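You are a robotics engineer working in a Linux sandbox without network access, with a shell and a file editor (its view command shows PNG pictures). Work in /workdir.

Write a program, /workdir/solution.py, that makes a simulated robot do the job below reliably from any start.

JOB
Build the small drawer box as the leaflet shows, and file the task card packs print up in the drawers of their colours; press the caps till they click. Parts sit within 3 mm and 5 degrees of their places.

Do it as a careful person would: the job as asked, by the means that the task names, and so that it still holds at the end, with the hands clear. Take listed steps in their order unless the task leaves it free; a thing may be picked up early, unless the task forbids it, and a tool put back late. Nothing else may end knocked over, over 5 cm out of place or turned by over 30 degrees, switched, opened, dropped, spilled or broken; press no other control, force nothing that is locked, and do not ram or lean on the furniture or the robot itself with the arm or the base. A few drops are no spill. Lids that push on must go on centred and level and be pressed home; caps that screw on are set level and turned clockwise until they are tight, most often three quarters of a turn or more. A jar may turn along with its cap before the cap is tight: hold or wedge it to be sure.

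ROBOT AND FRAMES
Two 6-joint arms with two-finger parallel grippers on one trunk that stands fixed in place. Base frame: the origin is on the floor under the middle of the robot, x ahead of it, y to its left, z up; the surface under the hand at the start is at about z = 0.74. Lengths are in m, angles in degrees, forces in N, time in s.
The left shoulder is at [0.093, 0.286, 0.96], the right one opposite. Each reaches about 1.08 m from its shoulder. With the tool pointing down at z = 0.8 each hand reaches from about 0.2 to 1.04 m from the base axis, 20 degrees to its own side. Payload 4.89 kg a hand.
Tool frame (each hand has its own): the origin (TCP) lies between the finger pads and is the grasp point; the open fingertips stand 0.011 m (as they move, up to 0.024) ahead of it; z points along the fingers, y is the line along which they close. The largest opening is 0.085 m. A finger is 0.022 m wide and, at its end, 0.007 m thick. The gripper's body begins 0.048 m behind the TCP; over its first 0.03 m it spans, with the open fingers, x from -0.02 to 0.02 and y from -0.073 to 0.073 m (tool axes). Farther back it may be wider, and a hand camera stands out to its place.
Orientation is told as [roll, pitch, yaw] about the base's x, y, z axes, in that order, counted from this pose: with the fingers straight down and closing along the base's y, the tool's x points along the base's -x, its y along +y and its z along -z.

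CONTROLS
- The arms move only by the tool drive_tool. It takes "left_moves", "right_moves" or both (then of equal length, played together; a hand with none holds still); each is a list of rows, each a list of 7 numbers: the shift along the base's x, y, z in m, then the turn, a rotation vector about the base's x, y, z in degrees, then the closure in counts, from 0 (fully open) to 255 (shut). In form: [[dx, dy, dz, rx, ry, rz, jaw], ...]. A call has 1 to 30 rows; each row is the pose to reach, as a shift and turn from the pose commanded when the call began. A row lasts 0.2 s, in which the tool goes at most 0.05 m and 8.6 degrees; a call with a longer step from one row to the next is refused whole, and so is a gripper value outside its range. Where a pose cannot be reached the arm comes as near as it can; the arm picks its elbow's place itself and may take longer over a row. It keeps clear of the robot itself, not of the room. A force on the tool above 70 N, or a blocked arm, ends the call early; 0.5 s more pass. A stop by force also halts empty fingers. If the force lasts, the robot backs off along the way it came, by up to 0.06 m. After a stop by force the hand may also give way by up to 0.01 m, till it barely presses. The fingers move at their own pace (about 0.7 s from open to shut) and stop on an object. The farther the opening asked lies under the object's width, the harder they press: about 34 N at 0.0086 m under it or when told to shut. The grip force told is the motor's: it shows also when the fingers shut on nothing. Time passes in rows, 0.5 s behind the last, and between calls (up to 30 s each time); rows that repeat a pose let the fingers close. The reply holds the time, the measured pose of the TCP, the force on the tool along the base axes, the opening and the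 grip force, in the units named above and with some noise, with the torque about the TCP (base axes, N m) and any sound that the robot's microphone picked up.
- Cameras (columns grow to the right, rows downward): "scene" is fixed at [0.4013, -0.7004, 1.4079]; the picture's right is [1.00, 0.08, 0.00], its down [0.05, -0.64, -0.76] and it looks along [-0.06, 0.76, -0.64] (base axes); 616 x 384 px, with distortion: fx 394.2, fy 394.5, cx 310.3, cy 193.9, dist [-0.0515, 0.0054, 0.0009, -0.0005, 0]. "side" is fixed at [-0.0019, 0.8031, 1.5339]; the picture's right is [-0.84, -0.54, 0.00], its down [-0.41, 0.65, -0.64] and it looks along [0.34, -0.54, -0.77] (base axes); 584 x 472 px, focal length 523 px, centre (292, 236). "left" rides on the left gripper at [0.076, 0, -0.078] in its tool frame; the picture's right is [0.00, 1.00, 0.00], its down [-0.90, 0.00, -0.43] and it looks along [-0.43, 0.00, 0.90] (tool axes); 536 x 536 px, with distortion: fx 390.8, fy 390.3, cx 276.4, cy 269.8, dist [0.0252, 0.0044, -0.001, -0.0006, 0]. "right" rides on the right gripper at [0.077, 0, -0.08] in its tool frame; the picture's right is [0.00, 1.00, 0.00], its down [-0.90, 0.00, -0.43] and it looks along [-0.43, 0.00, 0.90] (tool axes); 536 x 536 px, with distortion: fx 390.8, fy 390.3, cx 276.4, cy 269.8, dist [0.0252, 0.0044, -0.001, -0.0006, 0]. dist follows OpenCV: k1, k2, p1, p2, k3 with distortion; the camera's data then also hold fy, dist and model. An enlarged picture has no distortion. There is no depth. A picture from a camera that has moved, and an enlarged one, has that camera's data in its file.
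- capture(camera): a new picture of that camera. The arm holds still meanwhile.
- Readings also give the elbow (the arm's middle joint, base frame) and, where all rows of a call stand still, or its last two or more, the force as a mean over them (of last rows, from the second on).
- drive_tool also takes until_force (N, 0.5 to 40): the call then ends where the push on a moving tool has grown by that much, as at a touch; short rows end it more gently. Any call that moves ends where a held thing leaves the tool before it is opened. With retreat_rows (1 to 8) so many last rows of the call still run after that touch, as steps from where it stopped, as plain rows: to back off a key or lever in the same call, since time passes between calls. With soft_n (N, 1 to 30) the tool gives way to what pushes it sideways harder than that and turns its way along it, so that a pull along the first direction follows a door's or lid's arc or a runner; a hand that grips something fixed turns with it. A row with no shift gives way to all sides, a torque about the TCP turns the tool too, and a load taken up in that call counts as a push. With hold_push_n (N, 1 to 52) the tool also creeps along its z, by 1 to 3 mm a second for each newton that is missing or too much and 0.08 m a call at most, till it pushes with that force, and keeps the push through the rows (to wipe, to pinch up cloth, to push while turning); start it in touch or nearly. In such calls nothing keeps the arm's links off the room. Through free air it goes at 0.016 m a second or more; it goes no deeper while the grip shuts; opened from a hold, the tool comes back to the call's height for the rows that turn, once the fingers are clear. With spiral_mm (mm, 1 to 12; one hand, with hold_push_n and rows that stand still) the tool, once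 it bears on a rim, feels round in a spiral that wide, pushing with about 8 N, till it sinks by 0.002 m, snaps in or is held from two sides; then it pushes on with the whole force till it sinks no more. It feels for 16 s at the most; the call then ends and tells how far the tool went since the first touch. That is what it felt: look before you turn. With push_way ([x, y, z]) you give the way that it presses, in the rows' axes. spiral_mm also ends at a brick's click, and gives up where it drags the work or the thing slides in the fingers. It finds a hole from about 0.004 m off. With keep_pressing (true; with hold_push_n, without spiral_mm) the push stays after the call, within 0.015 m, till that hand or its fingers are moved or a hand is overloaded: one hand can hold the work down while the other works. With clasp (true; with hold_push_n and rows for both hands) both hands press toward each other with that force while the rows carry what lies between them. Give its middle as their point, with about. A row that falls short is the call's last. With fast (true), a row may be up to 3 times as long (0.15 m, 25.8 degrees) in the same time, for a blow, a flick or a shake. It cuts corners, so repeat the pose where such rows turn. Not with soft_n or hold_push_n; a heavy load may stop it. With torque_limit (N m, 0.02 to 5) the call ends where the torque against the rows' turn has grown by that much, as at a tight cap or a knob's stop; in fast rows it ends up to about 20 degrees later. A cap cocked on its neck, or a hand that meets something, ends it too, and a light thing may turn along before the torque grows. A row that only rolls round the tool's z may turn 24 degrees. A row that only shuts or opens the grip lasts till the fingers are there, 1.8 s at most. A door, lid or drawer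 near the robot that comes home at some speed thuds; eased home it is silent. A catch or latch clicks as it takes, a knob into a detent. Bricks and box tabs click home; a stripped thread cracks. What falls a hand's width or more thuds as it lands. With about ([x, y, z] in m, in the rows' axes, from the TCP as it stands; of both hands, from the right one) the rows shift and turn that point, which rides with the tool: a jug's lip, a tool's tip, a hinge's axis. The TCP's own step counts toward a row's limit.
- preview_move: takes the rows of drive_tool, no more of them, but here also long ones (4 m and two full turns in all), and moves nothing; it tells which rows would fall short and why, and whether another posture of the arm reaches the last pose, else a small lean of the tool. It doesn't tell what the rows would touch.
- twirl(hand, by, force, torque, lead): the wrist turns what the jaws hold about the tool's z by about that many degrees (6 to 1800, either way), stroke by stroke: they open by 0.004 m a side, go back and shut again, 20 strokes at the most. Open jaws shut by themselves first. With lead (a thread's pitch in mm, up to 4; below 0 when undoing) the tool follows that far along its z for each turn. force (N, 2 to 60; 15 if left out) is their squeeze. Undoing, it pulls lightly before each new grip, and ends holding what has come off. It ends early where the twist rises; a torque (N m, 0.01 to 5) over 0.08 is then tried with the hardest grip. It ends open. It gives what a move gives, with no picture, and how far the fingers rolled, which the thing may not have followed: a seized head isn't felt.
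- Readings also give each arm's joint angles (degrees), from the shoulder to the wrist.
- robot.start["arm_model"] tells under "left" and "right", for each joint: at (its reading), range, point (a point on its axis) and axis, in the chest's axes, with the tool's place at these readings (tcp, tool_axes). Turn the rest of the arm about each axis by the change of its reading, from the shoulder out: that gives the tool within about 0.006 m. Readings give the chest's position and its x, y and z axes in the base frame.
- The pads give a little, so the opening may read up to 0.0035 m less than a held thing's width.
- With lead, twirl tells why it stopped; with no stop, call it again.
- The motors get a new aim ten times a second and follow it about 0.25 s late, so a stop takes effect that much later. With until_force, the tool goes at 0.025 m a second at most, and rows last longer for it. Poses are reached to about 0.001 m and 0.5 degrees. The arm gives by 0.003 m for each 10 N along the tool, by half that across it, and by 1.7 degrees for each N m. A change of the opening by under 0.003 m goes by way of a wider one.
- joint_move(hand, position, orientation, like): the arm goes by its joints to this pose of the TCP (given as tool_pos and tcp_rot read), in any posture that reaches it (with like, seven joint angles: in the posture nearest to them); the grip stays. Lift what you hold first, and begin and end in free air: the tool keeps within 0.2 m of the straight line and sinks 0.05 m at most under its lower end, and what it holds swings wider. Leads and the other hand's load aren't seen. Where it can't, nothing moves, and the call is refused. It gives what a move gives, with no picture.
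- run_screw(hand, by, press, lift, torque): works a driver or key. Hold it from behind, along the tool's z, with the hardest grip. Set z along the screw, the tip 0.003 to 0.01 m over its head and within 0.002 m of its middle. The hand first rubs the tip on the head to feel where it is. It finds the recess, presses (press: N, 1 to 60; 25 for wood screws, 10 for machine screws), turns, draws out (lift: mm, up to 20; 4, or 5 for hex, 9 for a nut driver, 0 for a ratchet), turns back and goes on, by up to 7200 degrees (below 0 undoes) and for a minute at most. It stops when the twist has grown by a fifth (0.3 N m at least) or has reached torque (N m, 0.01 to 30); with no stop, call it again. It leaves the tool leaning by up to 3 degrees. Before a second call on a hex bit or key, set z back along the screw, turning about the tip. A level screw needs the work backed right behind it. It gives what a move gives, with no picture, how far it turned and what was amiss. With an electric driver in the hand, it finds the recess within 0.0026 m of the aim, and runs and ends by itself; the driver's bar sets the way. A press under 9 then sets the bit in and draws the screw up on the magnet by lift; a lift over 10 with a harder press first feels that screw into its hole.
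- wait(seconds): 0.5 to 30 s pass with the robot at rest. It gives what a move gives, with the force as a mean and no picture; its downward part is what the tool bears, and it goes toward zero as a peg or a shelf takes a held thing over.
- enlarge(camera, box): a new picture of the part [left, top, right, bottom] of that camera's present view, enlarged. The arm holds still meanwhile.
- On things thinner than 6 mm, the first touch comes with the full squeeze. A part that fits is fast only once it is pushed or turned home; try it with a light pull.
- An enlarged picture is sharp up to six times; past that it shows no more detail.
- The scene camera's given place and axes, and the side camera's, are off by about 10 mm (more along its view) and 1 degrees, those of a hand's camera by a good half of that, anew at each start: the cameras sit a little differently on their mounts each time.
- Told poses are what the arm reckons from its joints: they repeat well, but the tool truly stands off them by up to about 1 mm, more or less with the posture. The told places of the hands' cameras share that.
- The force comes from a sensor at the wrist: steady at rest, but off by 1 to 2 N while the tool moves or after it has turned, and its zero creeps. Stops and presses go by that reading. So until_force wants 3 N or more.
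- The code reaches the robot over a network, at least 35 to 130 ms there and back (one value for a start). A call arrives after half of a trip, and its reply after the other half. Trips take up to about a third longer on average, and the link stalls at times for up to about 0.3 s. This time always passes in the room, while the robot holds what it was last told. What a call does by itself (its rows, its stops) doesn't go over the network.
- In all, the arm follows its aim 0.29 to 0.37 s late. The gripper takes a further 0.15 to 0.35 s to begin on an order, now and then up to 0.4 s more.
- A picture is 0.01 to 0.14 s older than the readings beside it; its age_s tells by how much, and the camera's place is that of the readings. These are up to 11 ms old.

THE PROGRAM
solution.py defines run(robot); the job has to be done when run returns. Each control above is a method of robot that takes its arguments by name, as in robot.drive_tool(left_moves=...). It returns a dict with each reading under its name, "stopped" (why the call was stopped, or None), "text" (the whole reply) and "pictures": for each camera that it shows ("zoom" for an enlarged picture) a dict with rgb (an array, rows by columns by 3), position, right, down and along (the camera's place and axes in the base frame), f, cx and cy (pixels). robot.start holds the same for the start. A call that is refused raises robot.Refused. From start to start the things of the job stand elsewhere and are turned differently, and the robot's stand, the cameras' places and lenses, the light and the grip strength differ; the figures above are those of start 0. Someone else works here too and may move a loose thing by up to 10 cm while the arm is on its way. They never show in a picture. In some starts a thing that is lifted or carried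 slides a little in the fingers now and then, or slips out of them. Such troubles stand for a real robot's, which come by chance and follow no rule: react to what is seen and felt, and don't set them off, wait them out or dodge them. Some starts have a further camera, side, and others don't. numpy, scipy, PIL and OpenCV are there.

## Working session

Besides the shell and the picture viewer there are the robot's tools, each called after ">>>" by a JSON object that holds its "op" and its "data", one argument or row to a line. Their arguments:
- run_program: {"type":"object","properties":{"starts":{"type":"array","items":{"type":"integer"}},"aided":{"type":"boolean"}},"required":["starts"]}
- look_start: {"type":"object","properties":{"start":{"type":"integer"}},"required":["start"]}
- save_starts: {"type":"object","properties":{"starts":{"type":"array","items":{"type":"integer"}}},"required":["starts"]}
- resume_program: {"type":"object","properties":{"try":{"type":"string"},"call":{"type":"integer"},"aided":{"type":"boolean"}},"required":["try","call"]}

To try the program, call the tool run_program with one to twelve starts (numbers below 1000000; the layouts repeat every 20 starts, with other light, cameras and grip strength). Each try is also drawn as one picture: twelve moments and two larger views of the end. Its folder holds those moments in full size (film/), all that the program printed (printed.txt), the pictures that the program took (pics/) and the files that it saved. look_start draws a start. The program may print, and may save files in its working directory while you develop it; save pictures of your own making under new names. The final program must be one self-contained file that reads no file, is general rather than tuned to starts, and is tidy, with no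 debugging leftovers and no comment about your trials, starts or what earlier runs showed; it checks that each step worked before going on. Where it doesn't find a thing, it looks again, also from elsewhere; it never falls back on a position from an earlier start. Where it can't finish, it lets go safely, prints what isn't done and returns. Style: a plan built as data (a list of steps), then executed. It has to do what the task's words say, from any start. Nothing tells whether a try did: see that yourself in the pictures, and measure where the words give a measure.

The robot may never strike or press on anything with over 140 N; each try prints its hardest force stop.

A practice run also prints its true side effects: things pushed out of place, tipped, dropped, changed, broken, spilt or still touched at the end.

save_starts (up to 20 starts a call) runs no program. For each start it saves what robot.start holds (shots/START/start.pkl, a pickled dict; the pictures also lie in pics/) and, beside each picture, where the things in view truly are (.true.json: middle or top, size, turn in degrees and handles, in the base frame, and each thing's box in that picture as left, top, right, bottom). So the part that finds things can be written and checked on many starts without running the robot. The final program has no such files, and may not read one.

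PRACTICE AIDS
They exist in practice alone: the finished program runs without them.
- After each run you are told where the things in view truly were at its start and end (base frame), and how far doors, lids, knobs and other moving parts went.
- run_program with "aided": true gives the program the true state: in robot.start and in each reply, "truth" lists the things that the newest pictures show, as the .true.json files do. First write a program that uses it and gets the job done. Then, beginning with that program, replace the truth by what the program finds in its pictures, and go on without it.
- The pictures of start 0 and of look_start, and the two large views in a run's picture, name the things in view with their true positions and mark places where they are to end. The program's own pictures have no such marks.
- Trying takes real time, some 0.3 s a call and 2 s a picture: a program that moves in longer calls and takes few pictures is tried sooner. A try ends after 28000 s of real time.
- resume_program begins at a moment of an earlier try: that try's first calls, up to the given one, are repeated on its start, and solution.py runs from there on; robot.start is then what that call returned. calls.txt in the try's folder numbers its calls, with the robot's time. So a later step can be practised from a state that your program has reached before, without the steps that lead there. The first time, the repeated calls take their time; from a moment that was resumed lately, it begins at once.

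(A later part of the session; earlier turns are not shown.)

```bash
cd /workdir && ls && wc -l src/*.py && cat build.sh && cat fails.sh lg.sh fl.sh && head -c 1500 extra.py && ls runs | tail -25
```

```text
__pycache__
build.sh
cal.py
cal2.py
dev.py
devtail.py
dims.py
e1.py
e2.py
ed.py
extra.py
extra_harness.py
fails.sh
fing.py
fl.sh
grid.py
harness.py
held.py
lg.sh
m2.py
m3.py
m4.py
m5.py
m6.py
meas1.py
mkstate.py
mock.py
mont.py
off.py
pics
runs
sf.py
shots
smoke.py
solution.py
src
src_023
src_025
src_026mid
src_027
src_035
src_039
src_045
st
start0
t1.py
t10.py
t11.py
t12.py
t13.py
t2.py
t3.py
t4.py
t5.py
t6.py
t7.py
t8.py
t9.py
tab.py
tr.py
v
x0.py
   257 src/a_core.py
   320 src/b_vision.py
   222 src/c_parts.py
   251 src/d_find.py
   438 src/e_bench.py
   654 src/f_job.py
  2142 total
#!/bin/bash
# usage: build.sh final | build.sh dev "skip1,skip2"
cd /workdir; cat src/*.py > solution.py
if [ "$1" != final ]; then cat devtail.py >> solution.py; echo "SKIP=[w for w in '$2'.split(',') if w]" >> solution.py; [ -f extra.py ] && cat extra.py >> solution.py; fi
python3 -m py_compile solution.py && wc -l solution.py
#!/bin/bash
# fails.sh RUNNO
for d in /workdir/runs/$1_*; do echo "== $(basename $d)"; grep -E "FAIL|^END|Error" $d/log.txt | sed -E "s/Setback\(//; s/ \{.drive_tool.*//; s/[']//g; s/  +/ /g" | cut -c1-${2:-170}; done
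#!/bin/bash
# lg.sh START "from step text" [max lines]
f=$(ls -d /workdir/runs/*_start$1 | tail -1)/log.txt
sed -n "/STEP.*$2/,\$p" $f | sed -E 's/  +/ /g; s/\[ /[/g; s/ \]/]/g; s/\{.until_force.: ([0-9]+)\}/uf\1/; s/stopped in row [0-9]+ \([a-z]+ hand\): /STOP /' | cut -c1-170 | head -n ${3:-150}
#!/bin/bash
sed -E 's/  +/ /g; s/\[ /[/g; s/ \]/]/g; s/\{.until_force.: ([0-9]+)\}/uf\1/; s/stopped in row [0-9]+ \([a-z]+ hand\): /STOP /' | awk '/ measure /{if(m++)next} !/ measure /{m=0} {print}' | cut -c1-${1:-120}
SEED=1; KROWS={'side panel':(9,20),'back panel':(9,22)}
SCEN=[(['green','yellow','pink','blue','plate','cap'],{'side panel':1,'back panel':1}),(['green','yellow','pink','blue','plate','cap'],{'side panel':1})]
_rng=None; _drops=Counter(); _arm=[None]
_lift=lift
def lift(bench,hand):
    _lift(bench,hand); t=hand.load
    if _drops[t]<DROPS.get(t.kind.name,0) and tilt_of(t.pose)<10: _drops[t]+=1; _arm[0]=t
_drive=Hand.drive
def _dr(self,poses,**o):
    poses=list(poses)
    if self.load is not None and self.load is _arm[0]:
        _arm[0]=None; k=min(int(_rng.integers(*KROWS.get(self.load.kind.name,(3,12)))),len(poses))
        P=[]
        for p in poses[:k]: P+=between(P[-1] if P else self.pose,p,49.5,8.5)
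        rows=self.rows(P); R=list(rows.values())[0]; self.set_gap(min(self.gap+14,85))
        for r in R[-2:]: r[6]=self.jaw
        log(f'  DROP {self.load.name} row {k}/{len(poses)}')
        self.read(self.robot.drive_tool(**rows)); self.jaw=255; self.read(self.robot.drive_tool(**self.rows([self.pose])))
        raise Setback('dropped by the harness')
    _drive(self,poses,**o)
Hand.drive=_dr
TRIES=6; _gone=set(); _fa=Bench.find_again; _miss=Counter()
def _find(self,thing):
    _miss[thing]+=1
    if _miss[thing]>2: thing.lost=False; _gone.add(thing); log('  FAIL GIVEUP',thing.name); return
    _fa(self,thing); _miss[thing]=0
Bench.find_again=_find
_mp2=make_plan
def make_plan(bench):
    return [Step(s.text,s.action,(lambda s:lambda b,*a: bool(a) and a[0] in _gone or039_start22
039_start32
039_start35
043_start17
044_start20
045_start504
045_start506
045_start507
045_start515
045_start521
045_start528
045_start529
045_start530
045_start532
045_start543
046_start500
046_start501
046_start502
046_start503
046_start505
046_start511
046_start513
046_start514
046_start516
046_start519
```

```bash
cd /workdir && sed -n 1,620p src/f_job.py
```

```text
# ---------------------------------------------------------------- places

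LANE = Kind("lane", Shape([box(88, 76, (0, 30)), box(66, (-184, 0), (0, 30))], []), [])
BACK_SLOT = shift(0, 47.5, FLOOR)
SIDE_SLOTS = (shift(58.75, 0, FLOOR), level(-58.75, 0, FLOOR, 180))
SHELVES = [shift(z=FLOOR + PITCH * k) for k in range(len(COLOURS))]
AJAR = (-58, -58, -58, -5)
POCKETS = [shift(25.5 * side, 0, 4.5) for side in SIDES]
DROP = 6.0
PLATE_SEAT = shift(z=POST_TOP)
CAP_SEATS = [shift(x, y, POST_TOP + 6.5) for x, y in PINS]


def holding(hand, pose):
    """The tool's pose that gives the held thing this pose."""
    return pose @ inverse(hand.load.offset)


def upright(pose, height=0.0):
    """The pose stood straight, about the point at this height on its axis."""
    return level(*apply(pose, [0, 0, height]), yaw_of(pose)) @ shift(z=-height)


def on_runners(offset):
    """A drawer's pose in the frame, set to the height at which it lies on the front ends of the nearest runners."""
    return raised(offset, -wrap(apply(offset, [0, -43 - offset[1, 3], 0])[2] - FLOOR, PITCH))


def turns(thing, pose):
    """All the poses in which the thing is the same as in this one."""
    return [pose @ turn(z=yaw) for yaw in range(0, 360, thing.kind.period)]


def table_area(bench):
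    """The part of the table that is sure to be there: all between the things, and back to the leaflet's stand."""
    points = [point[:2] for thing in bench.parts + bench.boards for point in thing.hull()]
    points += [(bench.leaflet.pose[0, 3] + 170, point[1]) for board in bench.boards for point in board.hull()]
    return cv2.convexHull(np.float32(points))


def on_table(bench, points):
    return all(cv2.pointPolygonTest(bench.area, point[:2].tolist(), False) >= 0 for point in points)


def in_lane(bench, site):
    lane = Thing(LANE, offset=site)
    return [thing for thing in bench.parts if thing is not bench.frame and not thing.carrier
            and lane.distances(apply(thing.pose, skin(thing.kind.bounds, 15))).min() < 0]


def choose_site(bench):
    """Where the frame can stand on the bare table with its front to the robot and room for a drawer before it."""
    floor, tall = patch(70, 60, 3, 20), skin(FRAME.bounds, 30)
    x, y = bench.frame.pose[:2, 3]
    options = []
    for dx, dy in itertools.product(range(-140, 141, 20), range(-130, 131, 10)):
        site = level(x + dx, y + dy, TABLE, -90)
        flat = min([50, *(board.distances(apply(site, floor)).min() for board in bench.boards)])
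        room = min(thing.distances(apply(site, tall)).min() for thing in (bench.leaflet, bench.back, *bench.sides))
        if flat > 10 and room > 25 and site[0, 3] > 390 and on_table(bench, apply(site, corners(BASE))):
            reach = min(340, *(np.linalg.norm(apply(site, [0, -170, 0])[:2] - hand.base) for hand in bench.hands))
            ease = min(flat, 30) / 15 + min(room, 70) / 25 + site[0, 3] / 200 + reach / 30
            options.append((len(in_lane(bench, site)) - ease, site))
    if not options:
        raise Setback("there is no room to build the box")
    return min(options, key=lambda option: option[0])[1]


def free_places(bench, thing):
    """Roomy, flat and near places where the thing could be laid, each turned every way."""
    lane, reach = Thing(LANE, offset=bench.site), np.linalg.norm(thing.kind.bounds[1, :2])
    low, high = bench.area[:, 0].min(axis=0), bench.area[:, 0].max(axis=0)
    spots = patch((max(low[0], 240), high[0]), (low[1], high[1]), TABLE + 10, 12)
    rooms = np.min([other.distances(spots) - 30 * (other.hull()[:, 2].max() > TABLE + 60)
                    for other in (lane, *bench.around(thing, *bench.boards))], axis=0) - reach
    options = []
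    for spot, room in zip(spots[rooms > 2], rooms[rooms > 2]):
        if on_table(bench, dots(ring(*spot, reach), 50)):
            rim = dots(ring(*spot[:2], TABLE + 3, max(reach, 40)), 20)
            on_board = np.any([board.distances(rim) < 0 for board in bench.boards] or [[False]], axis=0)
            cramped = min(np.linalg.norm(spot[:2] - hand.base) for hand in bench.hands) < 295
            cost = np.linalg.norm(spot - thing.pose[:3, 3]) / 15 - min(room, 25) + 25 * (on_board.any() != on_board.all()) + 25 * cramped
            options.append((cost, level(*spot[:2], TABLE + BOARD * on_board.any(), yaw_of(thing.pose))))
    places = []
    for _, place in sorted(options, key=lambda option: option[0]):
        if len(places) < 3 and all(distance(place, other) > 20 for other in places):
            places.append(place)
    return [place @ turn(z=yaw) for place in places for yaw in range(0, 360, 45)]


def free_racks(bench):
    """Places for the back panel, which can't stand by itself: the slots that the side panels have left."""
    return [level(*rack.pose[:2, 3], TABLE + BOARD, yaw_of(rack.pose) + yaw) for rack in bench.racks[1:] for yaw in ACROSS
            if not any(map(rack.holds, bench.sides))]


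# ---------------------------------------------------------------- carrying

def lift(bench, hand):
    """Lifts the held thing; a drawer that reaches into the frame is drawn out of it first."""
    inside = apply(inverse(bench.frame.pose), hand.load.hull())
    if hand.load.kind is DRAWER and bench.frame.holds(hand.load):
        hand.move(shift(*bench.frame.pose[:2, 1] * (-66 - inside[:, 1].max()), 0.5) @ hand.pose, step=5)
        hand.source = hand.pose
    hand.move(raised(hand.pose, 30), step=12, rest=0)


def lay_down(bench, hand, goal):
    """Sets the held thing down and looks whether it stands there."""
    thing = hand.load
    bench.travel(hand, holding(hand, raised(goal, 40)))
    bench.check_load(hand, hand.look(thing.hull(10)))
    hand.move(holding(hand, raised(goal, 30)), rest=1)
    hand.move(holding(hand, raised(goal, -1.5)), step=2.5, until_force=5)
    if hand.stopped and hand.body(hand.pose, hand.gap)[:, 2].min() < thing.hull()[:, 2].min() + 1:
        hand.move(raised(hand.pose, 1.5), rest=0)
    bench.release(hand)
    thing.put(min(thing.kind.turned(goal, thing.kind.rests[0]), key=tilt_of))
    if thing.kind is SIDE and tilt_of(thing.pose) < 20 < tilt_of(hand.pose @ DOWN):
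        # Fingers that rose at once would catch on the runners' ends.
        hand.move(shift(*-25 * unit(hand.pose[:2, 2])) @ hand.pose, step=4, rest=1, until_force=8)
    bench.rise(hand)
    if not bench.confirm(thing, [hand.look(thing.hull(12))], close_look):
        bench.lose(thing, "does not lie where it was put")


def slides(bench, thing):
    """Poses with more room round them that the thing can slide to, the best first."""
    def depths(move):
        return np.array([other.distances(points + move).min() for other in others]).clip(None, 0)

    def room(move):
        middle = apply(shift(*move) @ thing.pose, [thing.kind.middle])
        return -sum(max(0, (125 if other.hull()[:, 2].max() > TABLE + 60 else 60) - other.distances(middle)[0])
                    for other in others if not other.carrier and other not in bench.boards) - np.linalg.norm(move) / 8

    others, points = bench.around(thing), apply(thing.pose, skin(thing.kind.blocks[0][1], 10))
    points[points[:, 2] < TABLE + 4, 2] = TABLE + 2.5
    moves, rest = [], np.zeros(3)
    for yaw in range(0, 360, 20):
        for move in apply(turn(z=yaw), patch((10, 120), 0, 0, 10)):
            if (depths(move) < depths(rest) - 1.5).any() or not on_table(bench, [points.mean(axis=0) + move]):
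                break
            moves += [move] * bool(room(move) > room(rest) + 15)
    return [shift(*move) @ thing.pose for move in sorted(moves, key=room, reverse=True)]


def drag_clear(bench, thing):
    """Drags the thing toward the open with the shut fingertips pressed on it; gives whether there is a way."""
    points, areas = facets(thing.kind.blocks[0][1], 28)
    tops = points[np.sign(points - thing.kind.centre) * unit(areas) @ thing.pose[2, :3] > 0.55]
    touches = [Grip(inverse(thing.pose) @ tool_pose(*apply(raised(thing.pose, 12), top), yaw, lean) @ shift(z=-fingertip(0)),
                    0, 0, np.linalg.norm(top - thing.kind.centre) / 6 + lean / 15)
               for top in tops for yaw in range(0, 360, 45) for lean in (0, 22, 44)]
    choice = bench.choose(thing, slides(bench, thing)[:5], touches)
    if choice:
        hand, touch = bench.come_to(thing, choice[2], [choice[1]])
        hand.grip(0)
        hand.move(raised(thing.pose @ touch.pose, -25), step=4, rest=0, until_force=4)
        if hand.stopped and distance(hand.pose, thing.pose @ touch.pose) < 22:
            hand.move(choice[2] @ inverse(thing.pose) @ hand.pose, step=2.5, rest=0, hold_push_n=6, push_way=[0, 0, -1])
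            thing.put(choice[2])
        bench.rise(hand)
    return bool(choice)


def draw_box_forward(bench):
    """Pushes the box toward the robot by its back panel, to free what lies behind it."""
    frame, goal = bench.frame, bench.frame.pose @ shift(y=-55)
    hand, shove = bench.come_to(frame, goal, SHOVES)
    hand.grip(shove.opening)
    hand.move(frame.pose @ shove.pose, step=10, until_force=8)
    if not hand.stopped:
        hand.move(goal @ shift(y=-10) @ shove.pose, step=4, until_force=12)
        frame.put(frame.pose @ shift(y=min(0, 10 - distance(hand.pose, frame.pose @ shove.pose))))
        hand.move(frame.pose @ shift(y=6) @ shove.pose, rest=0)
    bench.rise(hand)
    measure_frame(bench, bench.look_at(frame))


def lay_aside(bench, thing, handy=lambda place: True):
    """Lays the thing at a free place: upright and handy if that can be done, else in the next best way."""
    kind, places = thing.kind, free_racks(bench) if thing.kind is BACK else free_places(bench, thing)
    rests = [[place @ kind.resting(spin) for place in places for spin in spins] for spins in kind.rests]
    for goals, usual in ((filter(handy, rests[0]), True), *((goals, False) for goals in rests)):
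        taken = bench.take(thing, [raised(goal, DROP) for goal in goals], kind.grips if usual else kind.all_grips)
        if taken:
            lift(bench, taken[0])
            return lay_down(bench, taken[0], raised(taken[1], -DROP))
    x, y, _ = apply(inverse(bench.frame.pose) @ thing.pose, kind.middle)
    behind = bench.back.carrier and distance(bench.frame.pose, bench.site) < 70 and y > 0 and 70 < np.hypot(x, y) < 190
    if (kind in (CAP, FRAME) or not drag_clear(bench, thing)) and behind:
        draw_box_forward(bench)
    bench.lose(thing, "is out of reach")


def fetch(bench, thing, goals, holds=None):
    """Lifts the thing so that it can go to one of the goals, by way of free places if these holds don't serve."""
    for _ in range(4):
        thing.misses += 1
        taken = (not holds or thing.misses % 3) and bench.take(thing, goals, holds or thing.kind.grips)
        if taken:
            thing.misses = 0
            lift(bench, taken[0])
            return taken
        lay_aside(bench, thing, lambda place: any(bench.ways(thing, place, goals, holds or thing.kind.grips)))
        thing.misses = 0
    bench.lose(thing, "is out of reach")


def clear_lane(bench, site, wanted):
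    for thing in in_lane(bench, site):
        if thing is not wanted:
            lay_aside(bench, thing)


def measure_frame(bench, views):
    frame = bench.frame
    if not bench.confirm(frame, views, sweep):
        bench.lose(frame, "is not where it was")
    frame.put(bedded(FRAME, upright(frame.pose, 70)))


def measure_drawer(bench, drawer, hand):
    """Measures the frame, the drawer in it and the packs in the drawer."""
    views = bench.look_at(drawer, margin=45, hand=hand)
    measure_frame(bench, views)
    for thing, method in ((drawer, settle), *((pack, settle_flat) for pack in bench.riders(drawer))):
        if not bench.confirm(thing, views, method):
            bench.lose(thing, "is not to be seen in its place")


def prepare(bench, thing, goals, holds=None):
    """Measures the frame with the hand that is going to bring this thing to it."""
    choice = bench.choose(thing, goals, holds or thing.kind.grips)
    measure_frame(bench, bench.look_at(bench.frame, hand=choice and choice[0]))


def aim(bench, view):
    """Measures the frame in a picture from the hand that holds a part over it."""
    frame = bench.frame
    found = fit(FRAME.shape, frame.pose, [view], (1.5, 1.5, 0.2, 0.2, 0.2, 0.7), bench.screens(frame), axes=PLATE_SEAT)
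    if found.support < 0.6:
        bench.lose(frame, "is not where it was")
    frame.put(upright(found.pose, POST_TOP))


def feel_in(hand, mouth, depth, offsets):
    """Lowers the held part from over the mouth into it, trying these offsets till it goes in.

    It always comes down in stages, because the joints have some play and settle only while they turn one way.
    """
    for offset in offsets:
        place = mouth @ shift(*offset)
        hand.move(holding(hand, raised(place, 14)), step=5, rest=0, until_force=10)
        for height in (7, 2):
            hand.move(holding(hand, raised(place, height)), step=5, rest=0, until_force=8)
        hand.move(holding(hand, raised(place, -depth)), step=1.2, rest=1, until_force=5)
        if not hand.stopped:
            return shift(*offset)
    raise Setback(f"the {hand.load.name} does not go in")


def leave_seated(bench, hand, carrier, seat, wider=14.0):
    """Lets go of the held thing in its seat and measures how it sits."""
    thing = hand.load
    bench.release(hand, carrier, wider)
    thing.offset = seat
    bench.rise(hand)
    check_seated(bench, thing, seat, [hand.look(thing.hull(12))])


def check_seated(bench, thing, seat, views):
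    """Measures the thing in these views and, unless they show it in its seat, along with its carrier in new ones."""
    method = settle_flat if thing.kind in (SIDE, BACK, PLATE) else settle
    if bench.confirm(thing, views, method) and lies_at(thing, thing.carrier.pose @ seat):
        return
    views = bench.look_at(thing, 3, 30)
    bench.confirm(thing.carrier, views, settle_flat)
    thing.offset = max(seat, thing.offset,
                       key=lambda guess: settle(thing.kind, thing.carrier.pose @ guess, views, bench.screens(thing)).evidence)
    if not bench.confirm(thing, views):
        bench.lose(thing, "is not to be seen in its place")
    if not lies_at(thing, thing.carrier.pose @ seat):
        raise Setback(f"the {thing.name} does not sit in its place")


# ---------------------------------------------------------------- the steps

def put_back(bench):
    """Sets down what a hand still holds where it came from."""
    for hand in bench.hands:
        if hand.load:
            thing = hand.load
            if hand.gap > 1:
                bench.travel(hand, raised(hand.source, 50))
                hand.move(raised(hand.pose, TABLE - 1 - thing.hull()[:, 2].min()), step=4, until_force=8)
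            bench.release(hand)
            thing.lost = True
            bench.rise(hand)


def hands_empty(bench):
    return not any(hand.load for hand in bench.hands)


def survey(bench):
    views, spots = [], []
    for hand in bench.hands:
        own = bench.overview(hand)
        hand.mount = CAMERA_MOUNT
        spots.append(calibrate(hand, own))
        hand.white = table_colour(own)
        views += own
    bench.leaflet = find_leaflet(np.vstack(spots), views)
    for name, things in itertools.groupby([thing for thing in bench.parts if thing.lost], lambda thing: thing.name):
        if name == SIDE.name:
            views += bench.look_at(bench.back, 2, 70)
        if not bench.spot(list(things), views):
            raise Setback(f"a {name} is not to be seen")
    slots = [bench.back.pose @ turn(z=90), *(side.pose @ shift(SIDE.centre[0]) for side in bench.sides)]
    bench.racks = [Thing(RACK, offset=slot, lost=False) for slot in slots]
    bench.boards = find_boards(views, bench.frame.pose[:2, 3])
    bench.area = table_area(bench)
    bench.site = choose_site(bench)


def surveyed(bench):
    return bench.site is not None


def find_strays(bench):
    for thing in bench.parts:
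        if thing.lost:
            bench.find_again(thing)
            if thing.bound and thing.bound[0].holds(thing):
                thing.put(thing.pose, thing.bound[0])


def all_found(bench):
    return not any(thing.lost for thing in bench.parts)


def stand_frame(bench):
    clear_lane(bench, bench.site, bench.frame)
    lay_down(bench, *fetch(bench, bench.frame, [bench.site]))


def frame_stands(bench):
    """Whether the frame is near enough to its site, which matters most before the panels and before the drawers."""
    leeway = {0: (8, 4), 3: (25, 10)}.get(len(bench.riders(bench.frame)), (150, 25))
    return surveyed(bench) and lies_at(bench.frame, bench.site, *leeway)


def fit_panel(bench, panel, slot):
    if panel.kind is BACK:
        prepare(bench, panel, turns(panel, bench.frame.pose @ slot))
    hand, goal = fetch(bench, panel, turns(panel, bench.frame.pose @ slot))
    slot = inverse(bench.frame.pose) @ goal
    panel.bound = bench.frame, slot
    # Outside the frame the panel's near end stands out against the light table.
    bench.travel(hand, holding(hand, bench.frame.pose @ shift(*24 * unit(slot[:2, 3]), PIN_TOP + 4) @ slot))
    ends, whole = panel.hull(7), hand.look()
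    bench.check_load(hand, whole, hand.look(ends[apply(inverse(hand.pose), ends)[:, 0] > 0]))
    aim(bench, whole)
    goal = bench.frame.pose @ slot
    hand.move(holding(hand, raised(goal, PIN_TOP - 4)))
    offsets = [(0, 0), (0.6, 0), (-0.6, 0), (0, 0.9), (0, -0.9), (1.2, 0), (-1.2, 0), (0.6, 0.9), (-0.6, -0.9), (-0.6, 0.9), (0.6, -0.9)]
    goal = goal @ feel_in(hand, raised(goal, POST_TOP - FLOOR), 7, offsets if panel.kind is SIDE else [o[::-1] for o in offsets])
    hand.move(holding(hand, raised(goal, 4)), step=5, rest=0, until_force=15)
    hand.move(holding(hand, raised(goal, -5)), step=1.5, until_force=6)
    if panel.pose[2, 3] > goal[2, 3] + 12:
        raise Setback(f"the {panel.name} sticks in its grooves")
    leave_seated(bench, hand, bench.frame, slot)


def in_frame(bench, thing, seat):
    return thing.carrier is bench.frame and not thing.lost and lies_at(thing, bench.frame.pose @ seat)


def threading(shelf, side):
    """Poses in the frame that lead a drawer in with one back corner first.

    The corner goes to its post and down onto its runner, which line the drawer up before the rest follows.
    """
    high, dip = (3, 10) if shelf[2, 3] > FLOOR else (-0.3, -1)
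    stages = [(-3, -52, 8, 5, dip), (-3, -52, high, 5, dip), (-3, -40, high, 5, dip), (2, -40, high, 5, dip),
              (2, -40, high, 0, dip), (1, -40, -0.5, 0, dip), (0.5, -38, -0.3, 0, 0)]
    return [shelf @ shift((52.5 + x) * side, y, z) @ turn(z=yaw * side) @ turn(x=pitch) @ shift(-52.5 * side, -43.75)
            for x, y, z, yaw, pitch in stages]


def start_drawer(bench, drawer, shelf, ajar):
    """Brings the empty drawer so far onto its runners that it stays there."""
    frame, seat = bench.frame, shelf @ shift(y=ajar)
    drawer.bound = frame, seat
    if drawer.carrier:
        lay_aside(bench, drawer)
    clear_lane(bench, frame.pose, drawer)
    prepare(bench, drawer, [frame.pose @ seat], FRONT_GRIPS)
    hand, _ = fetch(bench, drawer, [frame.pose @ seat], FRONT_GRIPS)
    outside, gripped = frame.pose @ shelf @ shift(0, -122, 12), drawer.offset
    bench.travel(hand, holding(hand, outside))
    bench.check_load(hand, hand.look())
    if lies_at(drawer, hand.pose @ gripped, 1.5, 1.0):
        drawer.offset = gripped
    bench.tried[drawer] += 1
    way = [holding(hand, frame.pose @ pose) for pose in (*threading(shelf, SIDES[bench.tried[drawer] % 2]), raised(seat, 0.3))]
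    hand.move(way[0], step=10, rest=0)
    hand.drive(through(way, 4, 3), until_force=14)
    if hand.stopped or not bench.stays(frame, hand.look(), 7):
        hand.move(shift(*(outside[:2, 3] - drawer.pose[:2, 3])) @ hand.pose, step=5)
        bench.lose(frame, f"has caught the {drawer.name} at its opening")
    bench.release(hand, frame)
    bench.rise(hand)
    drawer.offset = seat @ turn(x=2)
    measure_drawer(bench, drawer, hand)


def on_shelf(bench, drawer, shelf, ajar):
    """Whether the drawer's back end lies on its runners."""
    if drawer.carrier is not bench.frame or drawer.lost:
        return False
    x, y, z = apply(inverse(shelf) @ drawer.offset, [0, 40, 0])
    return abs(x) < 6 and y > ajar + 25 and abs(z) < 7 and angle(drawer.offset, shelf) < 14


def measure_pack(bench, hand, pack):
    """Measures how the pack lies in its drawer, which should not have moved."""
    drawer, before = pack.carrier, pack.carrier.offset
    views = [hand.look(drawer.hull(5))]
    if not (bench.confirm(drawer, views) and distance(drawer.offset, before) < 2.5 and bench.confirm(pack, views, settle_flat)):
        drawer.offset = before
        bench.lose(pack, "is not to be seen in its place")


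def file_pack(bench, pack, drawer):
    """The fingers don't fit into the drawer, so the pack's far end is set down first and the held end let go."""
    def tilted(height):
        return drawer.pose @ pocket @ shift(0, 34.7 + height / 6, height) @ turn(x=-17) @ shift(y=-35)

    others = [other.pose for other in bench.riders(drawer) if other is not pack]
    pocket = max(POCKETS, key=lambda place: min((distance(drawer.pose @ place, other) for other in others), default=0))
    pack.bound, drawer.offset = (drawer, pocket), on_runners(drawer.offset)
    hand, goal = fetch(bench, pack, [tilted(7)], FOOT_GRIPS)
    bench.travel(hand, holding(hand, shift(*drawer.pose[:3, :3] @ [0, -38, 31]) @ goal))
    view = hand.look()
    bench.check_load(hand, view)
    if not bench.confirm(drawer, [view], settle_flat):
        bench.lose(drawer, "is not where it was")
    tools = [holding(hand, tilted(height)) for height in np.arange(0.5, 16, 0.5)]
    tool = next((tool for tool in tools if drawer.distances(hand.body(tool, hand.gap + 9)).min() > 1.8), None)
    if tool is None:
        raise Setback(f"the {pack.name} has slid too far in the fingers")
    past_runner = shift(*drawer.pose[:3, :3] @ -pocket[:3, 3] / 15) @ tool
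    hand.move(raised(past_runner, 34), step=15, rest=0)
    hand.move(raised(past_runner, 27), rest=0, until_force=6)
    hand.drive([*through([hand.pose, raised(tool, 18), tool], 4, 3), tool], until_force=4)
    if hand.stopped and distance(hand.pose, tool) > 4:
        bench.lose(drawer, "is in the way of the pack")
    bench.release(hand, drawer, 9)
    pack.offset = pocket
    bench.rise(hand)
    measure_pack(bench, hand, pack)


def filed(bench, pack, drawer):
    return pack.carrier is drawer and not pack.lost and any(lies_at(pack, drawer.pose @ pocket, 8, 9) for pocket in POCKETS)


def pocket_of(pack):
    """Where the pack should lie in its drawer; it will creep forward a little as the drawer is shut."""
    places = [pack.carrier.pose @ pocket @ shift(y=-pack.carrier.offset[1, 3] / 55) for pocket in POCKETS]
    return min(places, key=lambda place: distance(place, pack.pose))


def centre_pack(bench, pack, drawer):
    """Slides the pack to the middle of its pocket with two fingertips on its top."""
    hand, touch = bench.come_to(pack, pocket_of(pack), TOUCHES)
    measure_pack(bench, hand, pack)
    if not centred(bench, pack, drawer):
        hand.grip(touch.opening)
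        hand.move(pack.pose @ touch.pose, step=15, rest=0)
        hand.move(raised(hand.pose, -15), step=0.6, until_force=3)
        pressed = raised(hand.pose, -1.5)
        hand.drive(through([hand.pose, pressed, pocket_of(pack) @ inverse(pack.pose) @ pressed], 1, 1))
        pack.put(pocket_of(pack), drawer)
        bench.rise(hand)
        measure_pack(bench, hand, pack)


def centred(bench, pack, drawer):
    return filed(bench, pack, drawer) and lies_at(pack, pocket_of(pack), *((1.8, 3) if drawer.offset[1, 3] < -2.5 else (3, 5)))


def shut_drawer(bench, drawer, shelf):
    """Pushes the drawer home with a fingertip on each side of its knob.

    The fingers rise on the way, or the sagging drawer would jam; they go briskly, or the packs would creep.
    """
    def pushing(y):
        z = np.interp(y, [-66, -41, 0], [-14, 4, 6]) if shelf[2, 3] > FLOOR else 0
        return bench.frame.pose @ shelf @ shift(0, y, z) @ push

    def depth():
        return drawer.offset[1, 3]

    for push, hand in itertools.product(PUSHES, sorted(bench.hands, key=lambda hand: distance(hand.pose, drawer.pose))):
        if hand.reaches(pushing(-75)) and hand.reaches(pushing(0)) and bench.manages(hand, pushing(depth() - 16), pushing(0)):
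            break
    else:
        raise Setback(f"the {drawer.name} is out of reach")
    measure_drawer(bench, drawer, hand)
    bench.travel(hand, raised(pushing(depth() - 16), 50))
    hand.grip(36)
    hand.move(pushing(depth() - 12), step=15, rest=0, until_force=10)
    reach = 0.0
    for _ in range(4):
        hand.drive(map(pushing, np.arange(depth() - 8, -41, 4)), until_force=6)
        if not hand.stopped:
            hand.drive(map(pushing, np.arange(-7, max(depth(), -40), -10)[::-1]))
            hand.move(pushing(reach), step=3, until_force=6)
        felt = reach - distance(hand.pose, pushing(reach))
        drawer.offset = shelf @ shift(y=felt)
        hand.move(pushing(felt - 12), rest=0)
        if not bench.confirm(drawer, [hand.look()]) or depth() > -1.3:
            break
        reach = reach if felt < reach - 2 else min(reach - depth(), 4)
    hand.move(pushing(felt - 30), step=15, rest=0)
    bench.rise(hand)
    measure_drawer(bench, drawer, hand)


def is_shut(bench, drawer, shelf):
    return in_frame(bench, drawer, shelf) and drawer.offset[1, 3] > -1.8


def fit_plate(bench, plate, seat):
    prepare(bench, plate, turns(plate, bench.frame.pose @ seat))
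    hand, goal = fetch(bench, plate, turns(plate, bench.frame.pose @ seat))
    seat = inverse(bench.frame.pose) @ goal
    plate.bound = bench.frame, seat
    bench.travel(hand, holding(hand, raised(goal, 32)))
    bench.check_load(hand, hand.look())
    goal = goal @ feel_in(hand, raised(goal, PIN_TOP - POST_TOP), 7, [(0, 0), (1.5, 0), (-1.5, 0), (0, 1.5), (0, -1.5)])
    hand.move(holding(hand, raised(goal, -3)), step=2, until_force=8)
    leave_seated(bench, hand, bench.frame, seat)


def set_cap(bench, cap, seat):
    hand, goal = fetch(bench, cap, turns(cap, raised(bench.frame.pose @ seat, 10)))
    seat = inverse(bench.frame.pose) @ raised(goal, -10)
    cap.bound = bench.frame, seat
    # Held a little away from the camera, the cap leaves its pin in view.
    bench.travel(hand, holding(hand, raised(goal, 18)) @ shift(x=-14))
    bench.check_load(hand, hand.look(cap.hull(10)))
    aim(bench, hand.look())
    goal, clicks = bench.frame.pose @ seat, hand.clicks
    goal = goal @ feel_in(hand, raised(goal, PIN_TOP - seat[2, 3]), 5, [(0, 0), (1.4, 0), (-1.4, 0), (0, 1.4), (0, -1.4)])
    hand.move(holding(hand, raised(goal, -12)), step=1, until_force=14)
    cap.fast = hand.clicks > clicks
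    leave_seated(bench, hand, bench.frame, seat)


def press_cap(bench, cap):
    """Presses on the cap's top with the shut fingertips, each time a little harder."""
    hand, press = bench.come_to(cap, cap.pose, PRESSES)
    if not bench.confirm(cap, [hand.look(cap.hull(12))]):
        bench.lose(cap, "is not to be seen in its place")
    hand.grip(press.opening)
    hand.move(cap.pose @ press.pose, step=15)
    clicks = hand.clicks
    for push in (15, 22, 30):
        if not cap.fast:
            hand.move(raised(cap.pose @ press.pose, -24), step=1, until_force=push)
            cap.fast = hand.clicks > clicks
    bench.rise(hand)


def clicked(bench, cap):
    return cap.fast


def clear_hands(bench):
    bench.make_way(None)


def hands_clear(bench):
    return all(distance(hand.pose, hand.rest) < 30 for hand in bench.hands)


# ---------------------------------------------------------------- the plan

TRIES, ROUNDS = 8, 180


@dataclass(eq=False)
class Step:
    """What to do and how to tell that it is done; after as many failures as its patience, the next steps go ahead."""
    text: str
    action: object
    done: object
    arguments: tuple = ()
    patience: float = np.inf


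def make_plan(bench):
    plan = [Step("free the hands", put_back, hands_empty),
            Step("find the parts", survey, surveyed),
            Step("find what has moved", find_strays, all_found),
            Step("stand the frame with its front to the robot", stand_frame, frame_stands)]
    # A panel that has fallen may come within reach once the others are in.
    panels = list(zip(("back", "right side", "left side"), (bench.back, *bench.sides), (BACK_SLOT, *SIDE_SLOTS)))
    plan += [Step(f"slide in the {name} panel", fit_panel, in_frame, (panel, slot), patience)
             for patience in (3, np.inf) for name, panel, slot in panels]
    for colour, shelf, ajar in zip(COLOURS, SHELVES, AJAR):
        drawer, packs = bench.drawers[colour], list(enumerate(bench.packs[colour], 1))
        plan.append(Step(f"start the {colour} drawer on its runners", start_drawer, on_shelf, (drawer, shelf, ajar)))
```

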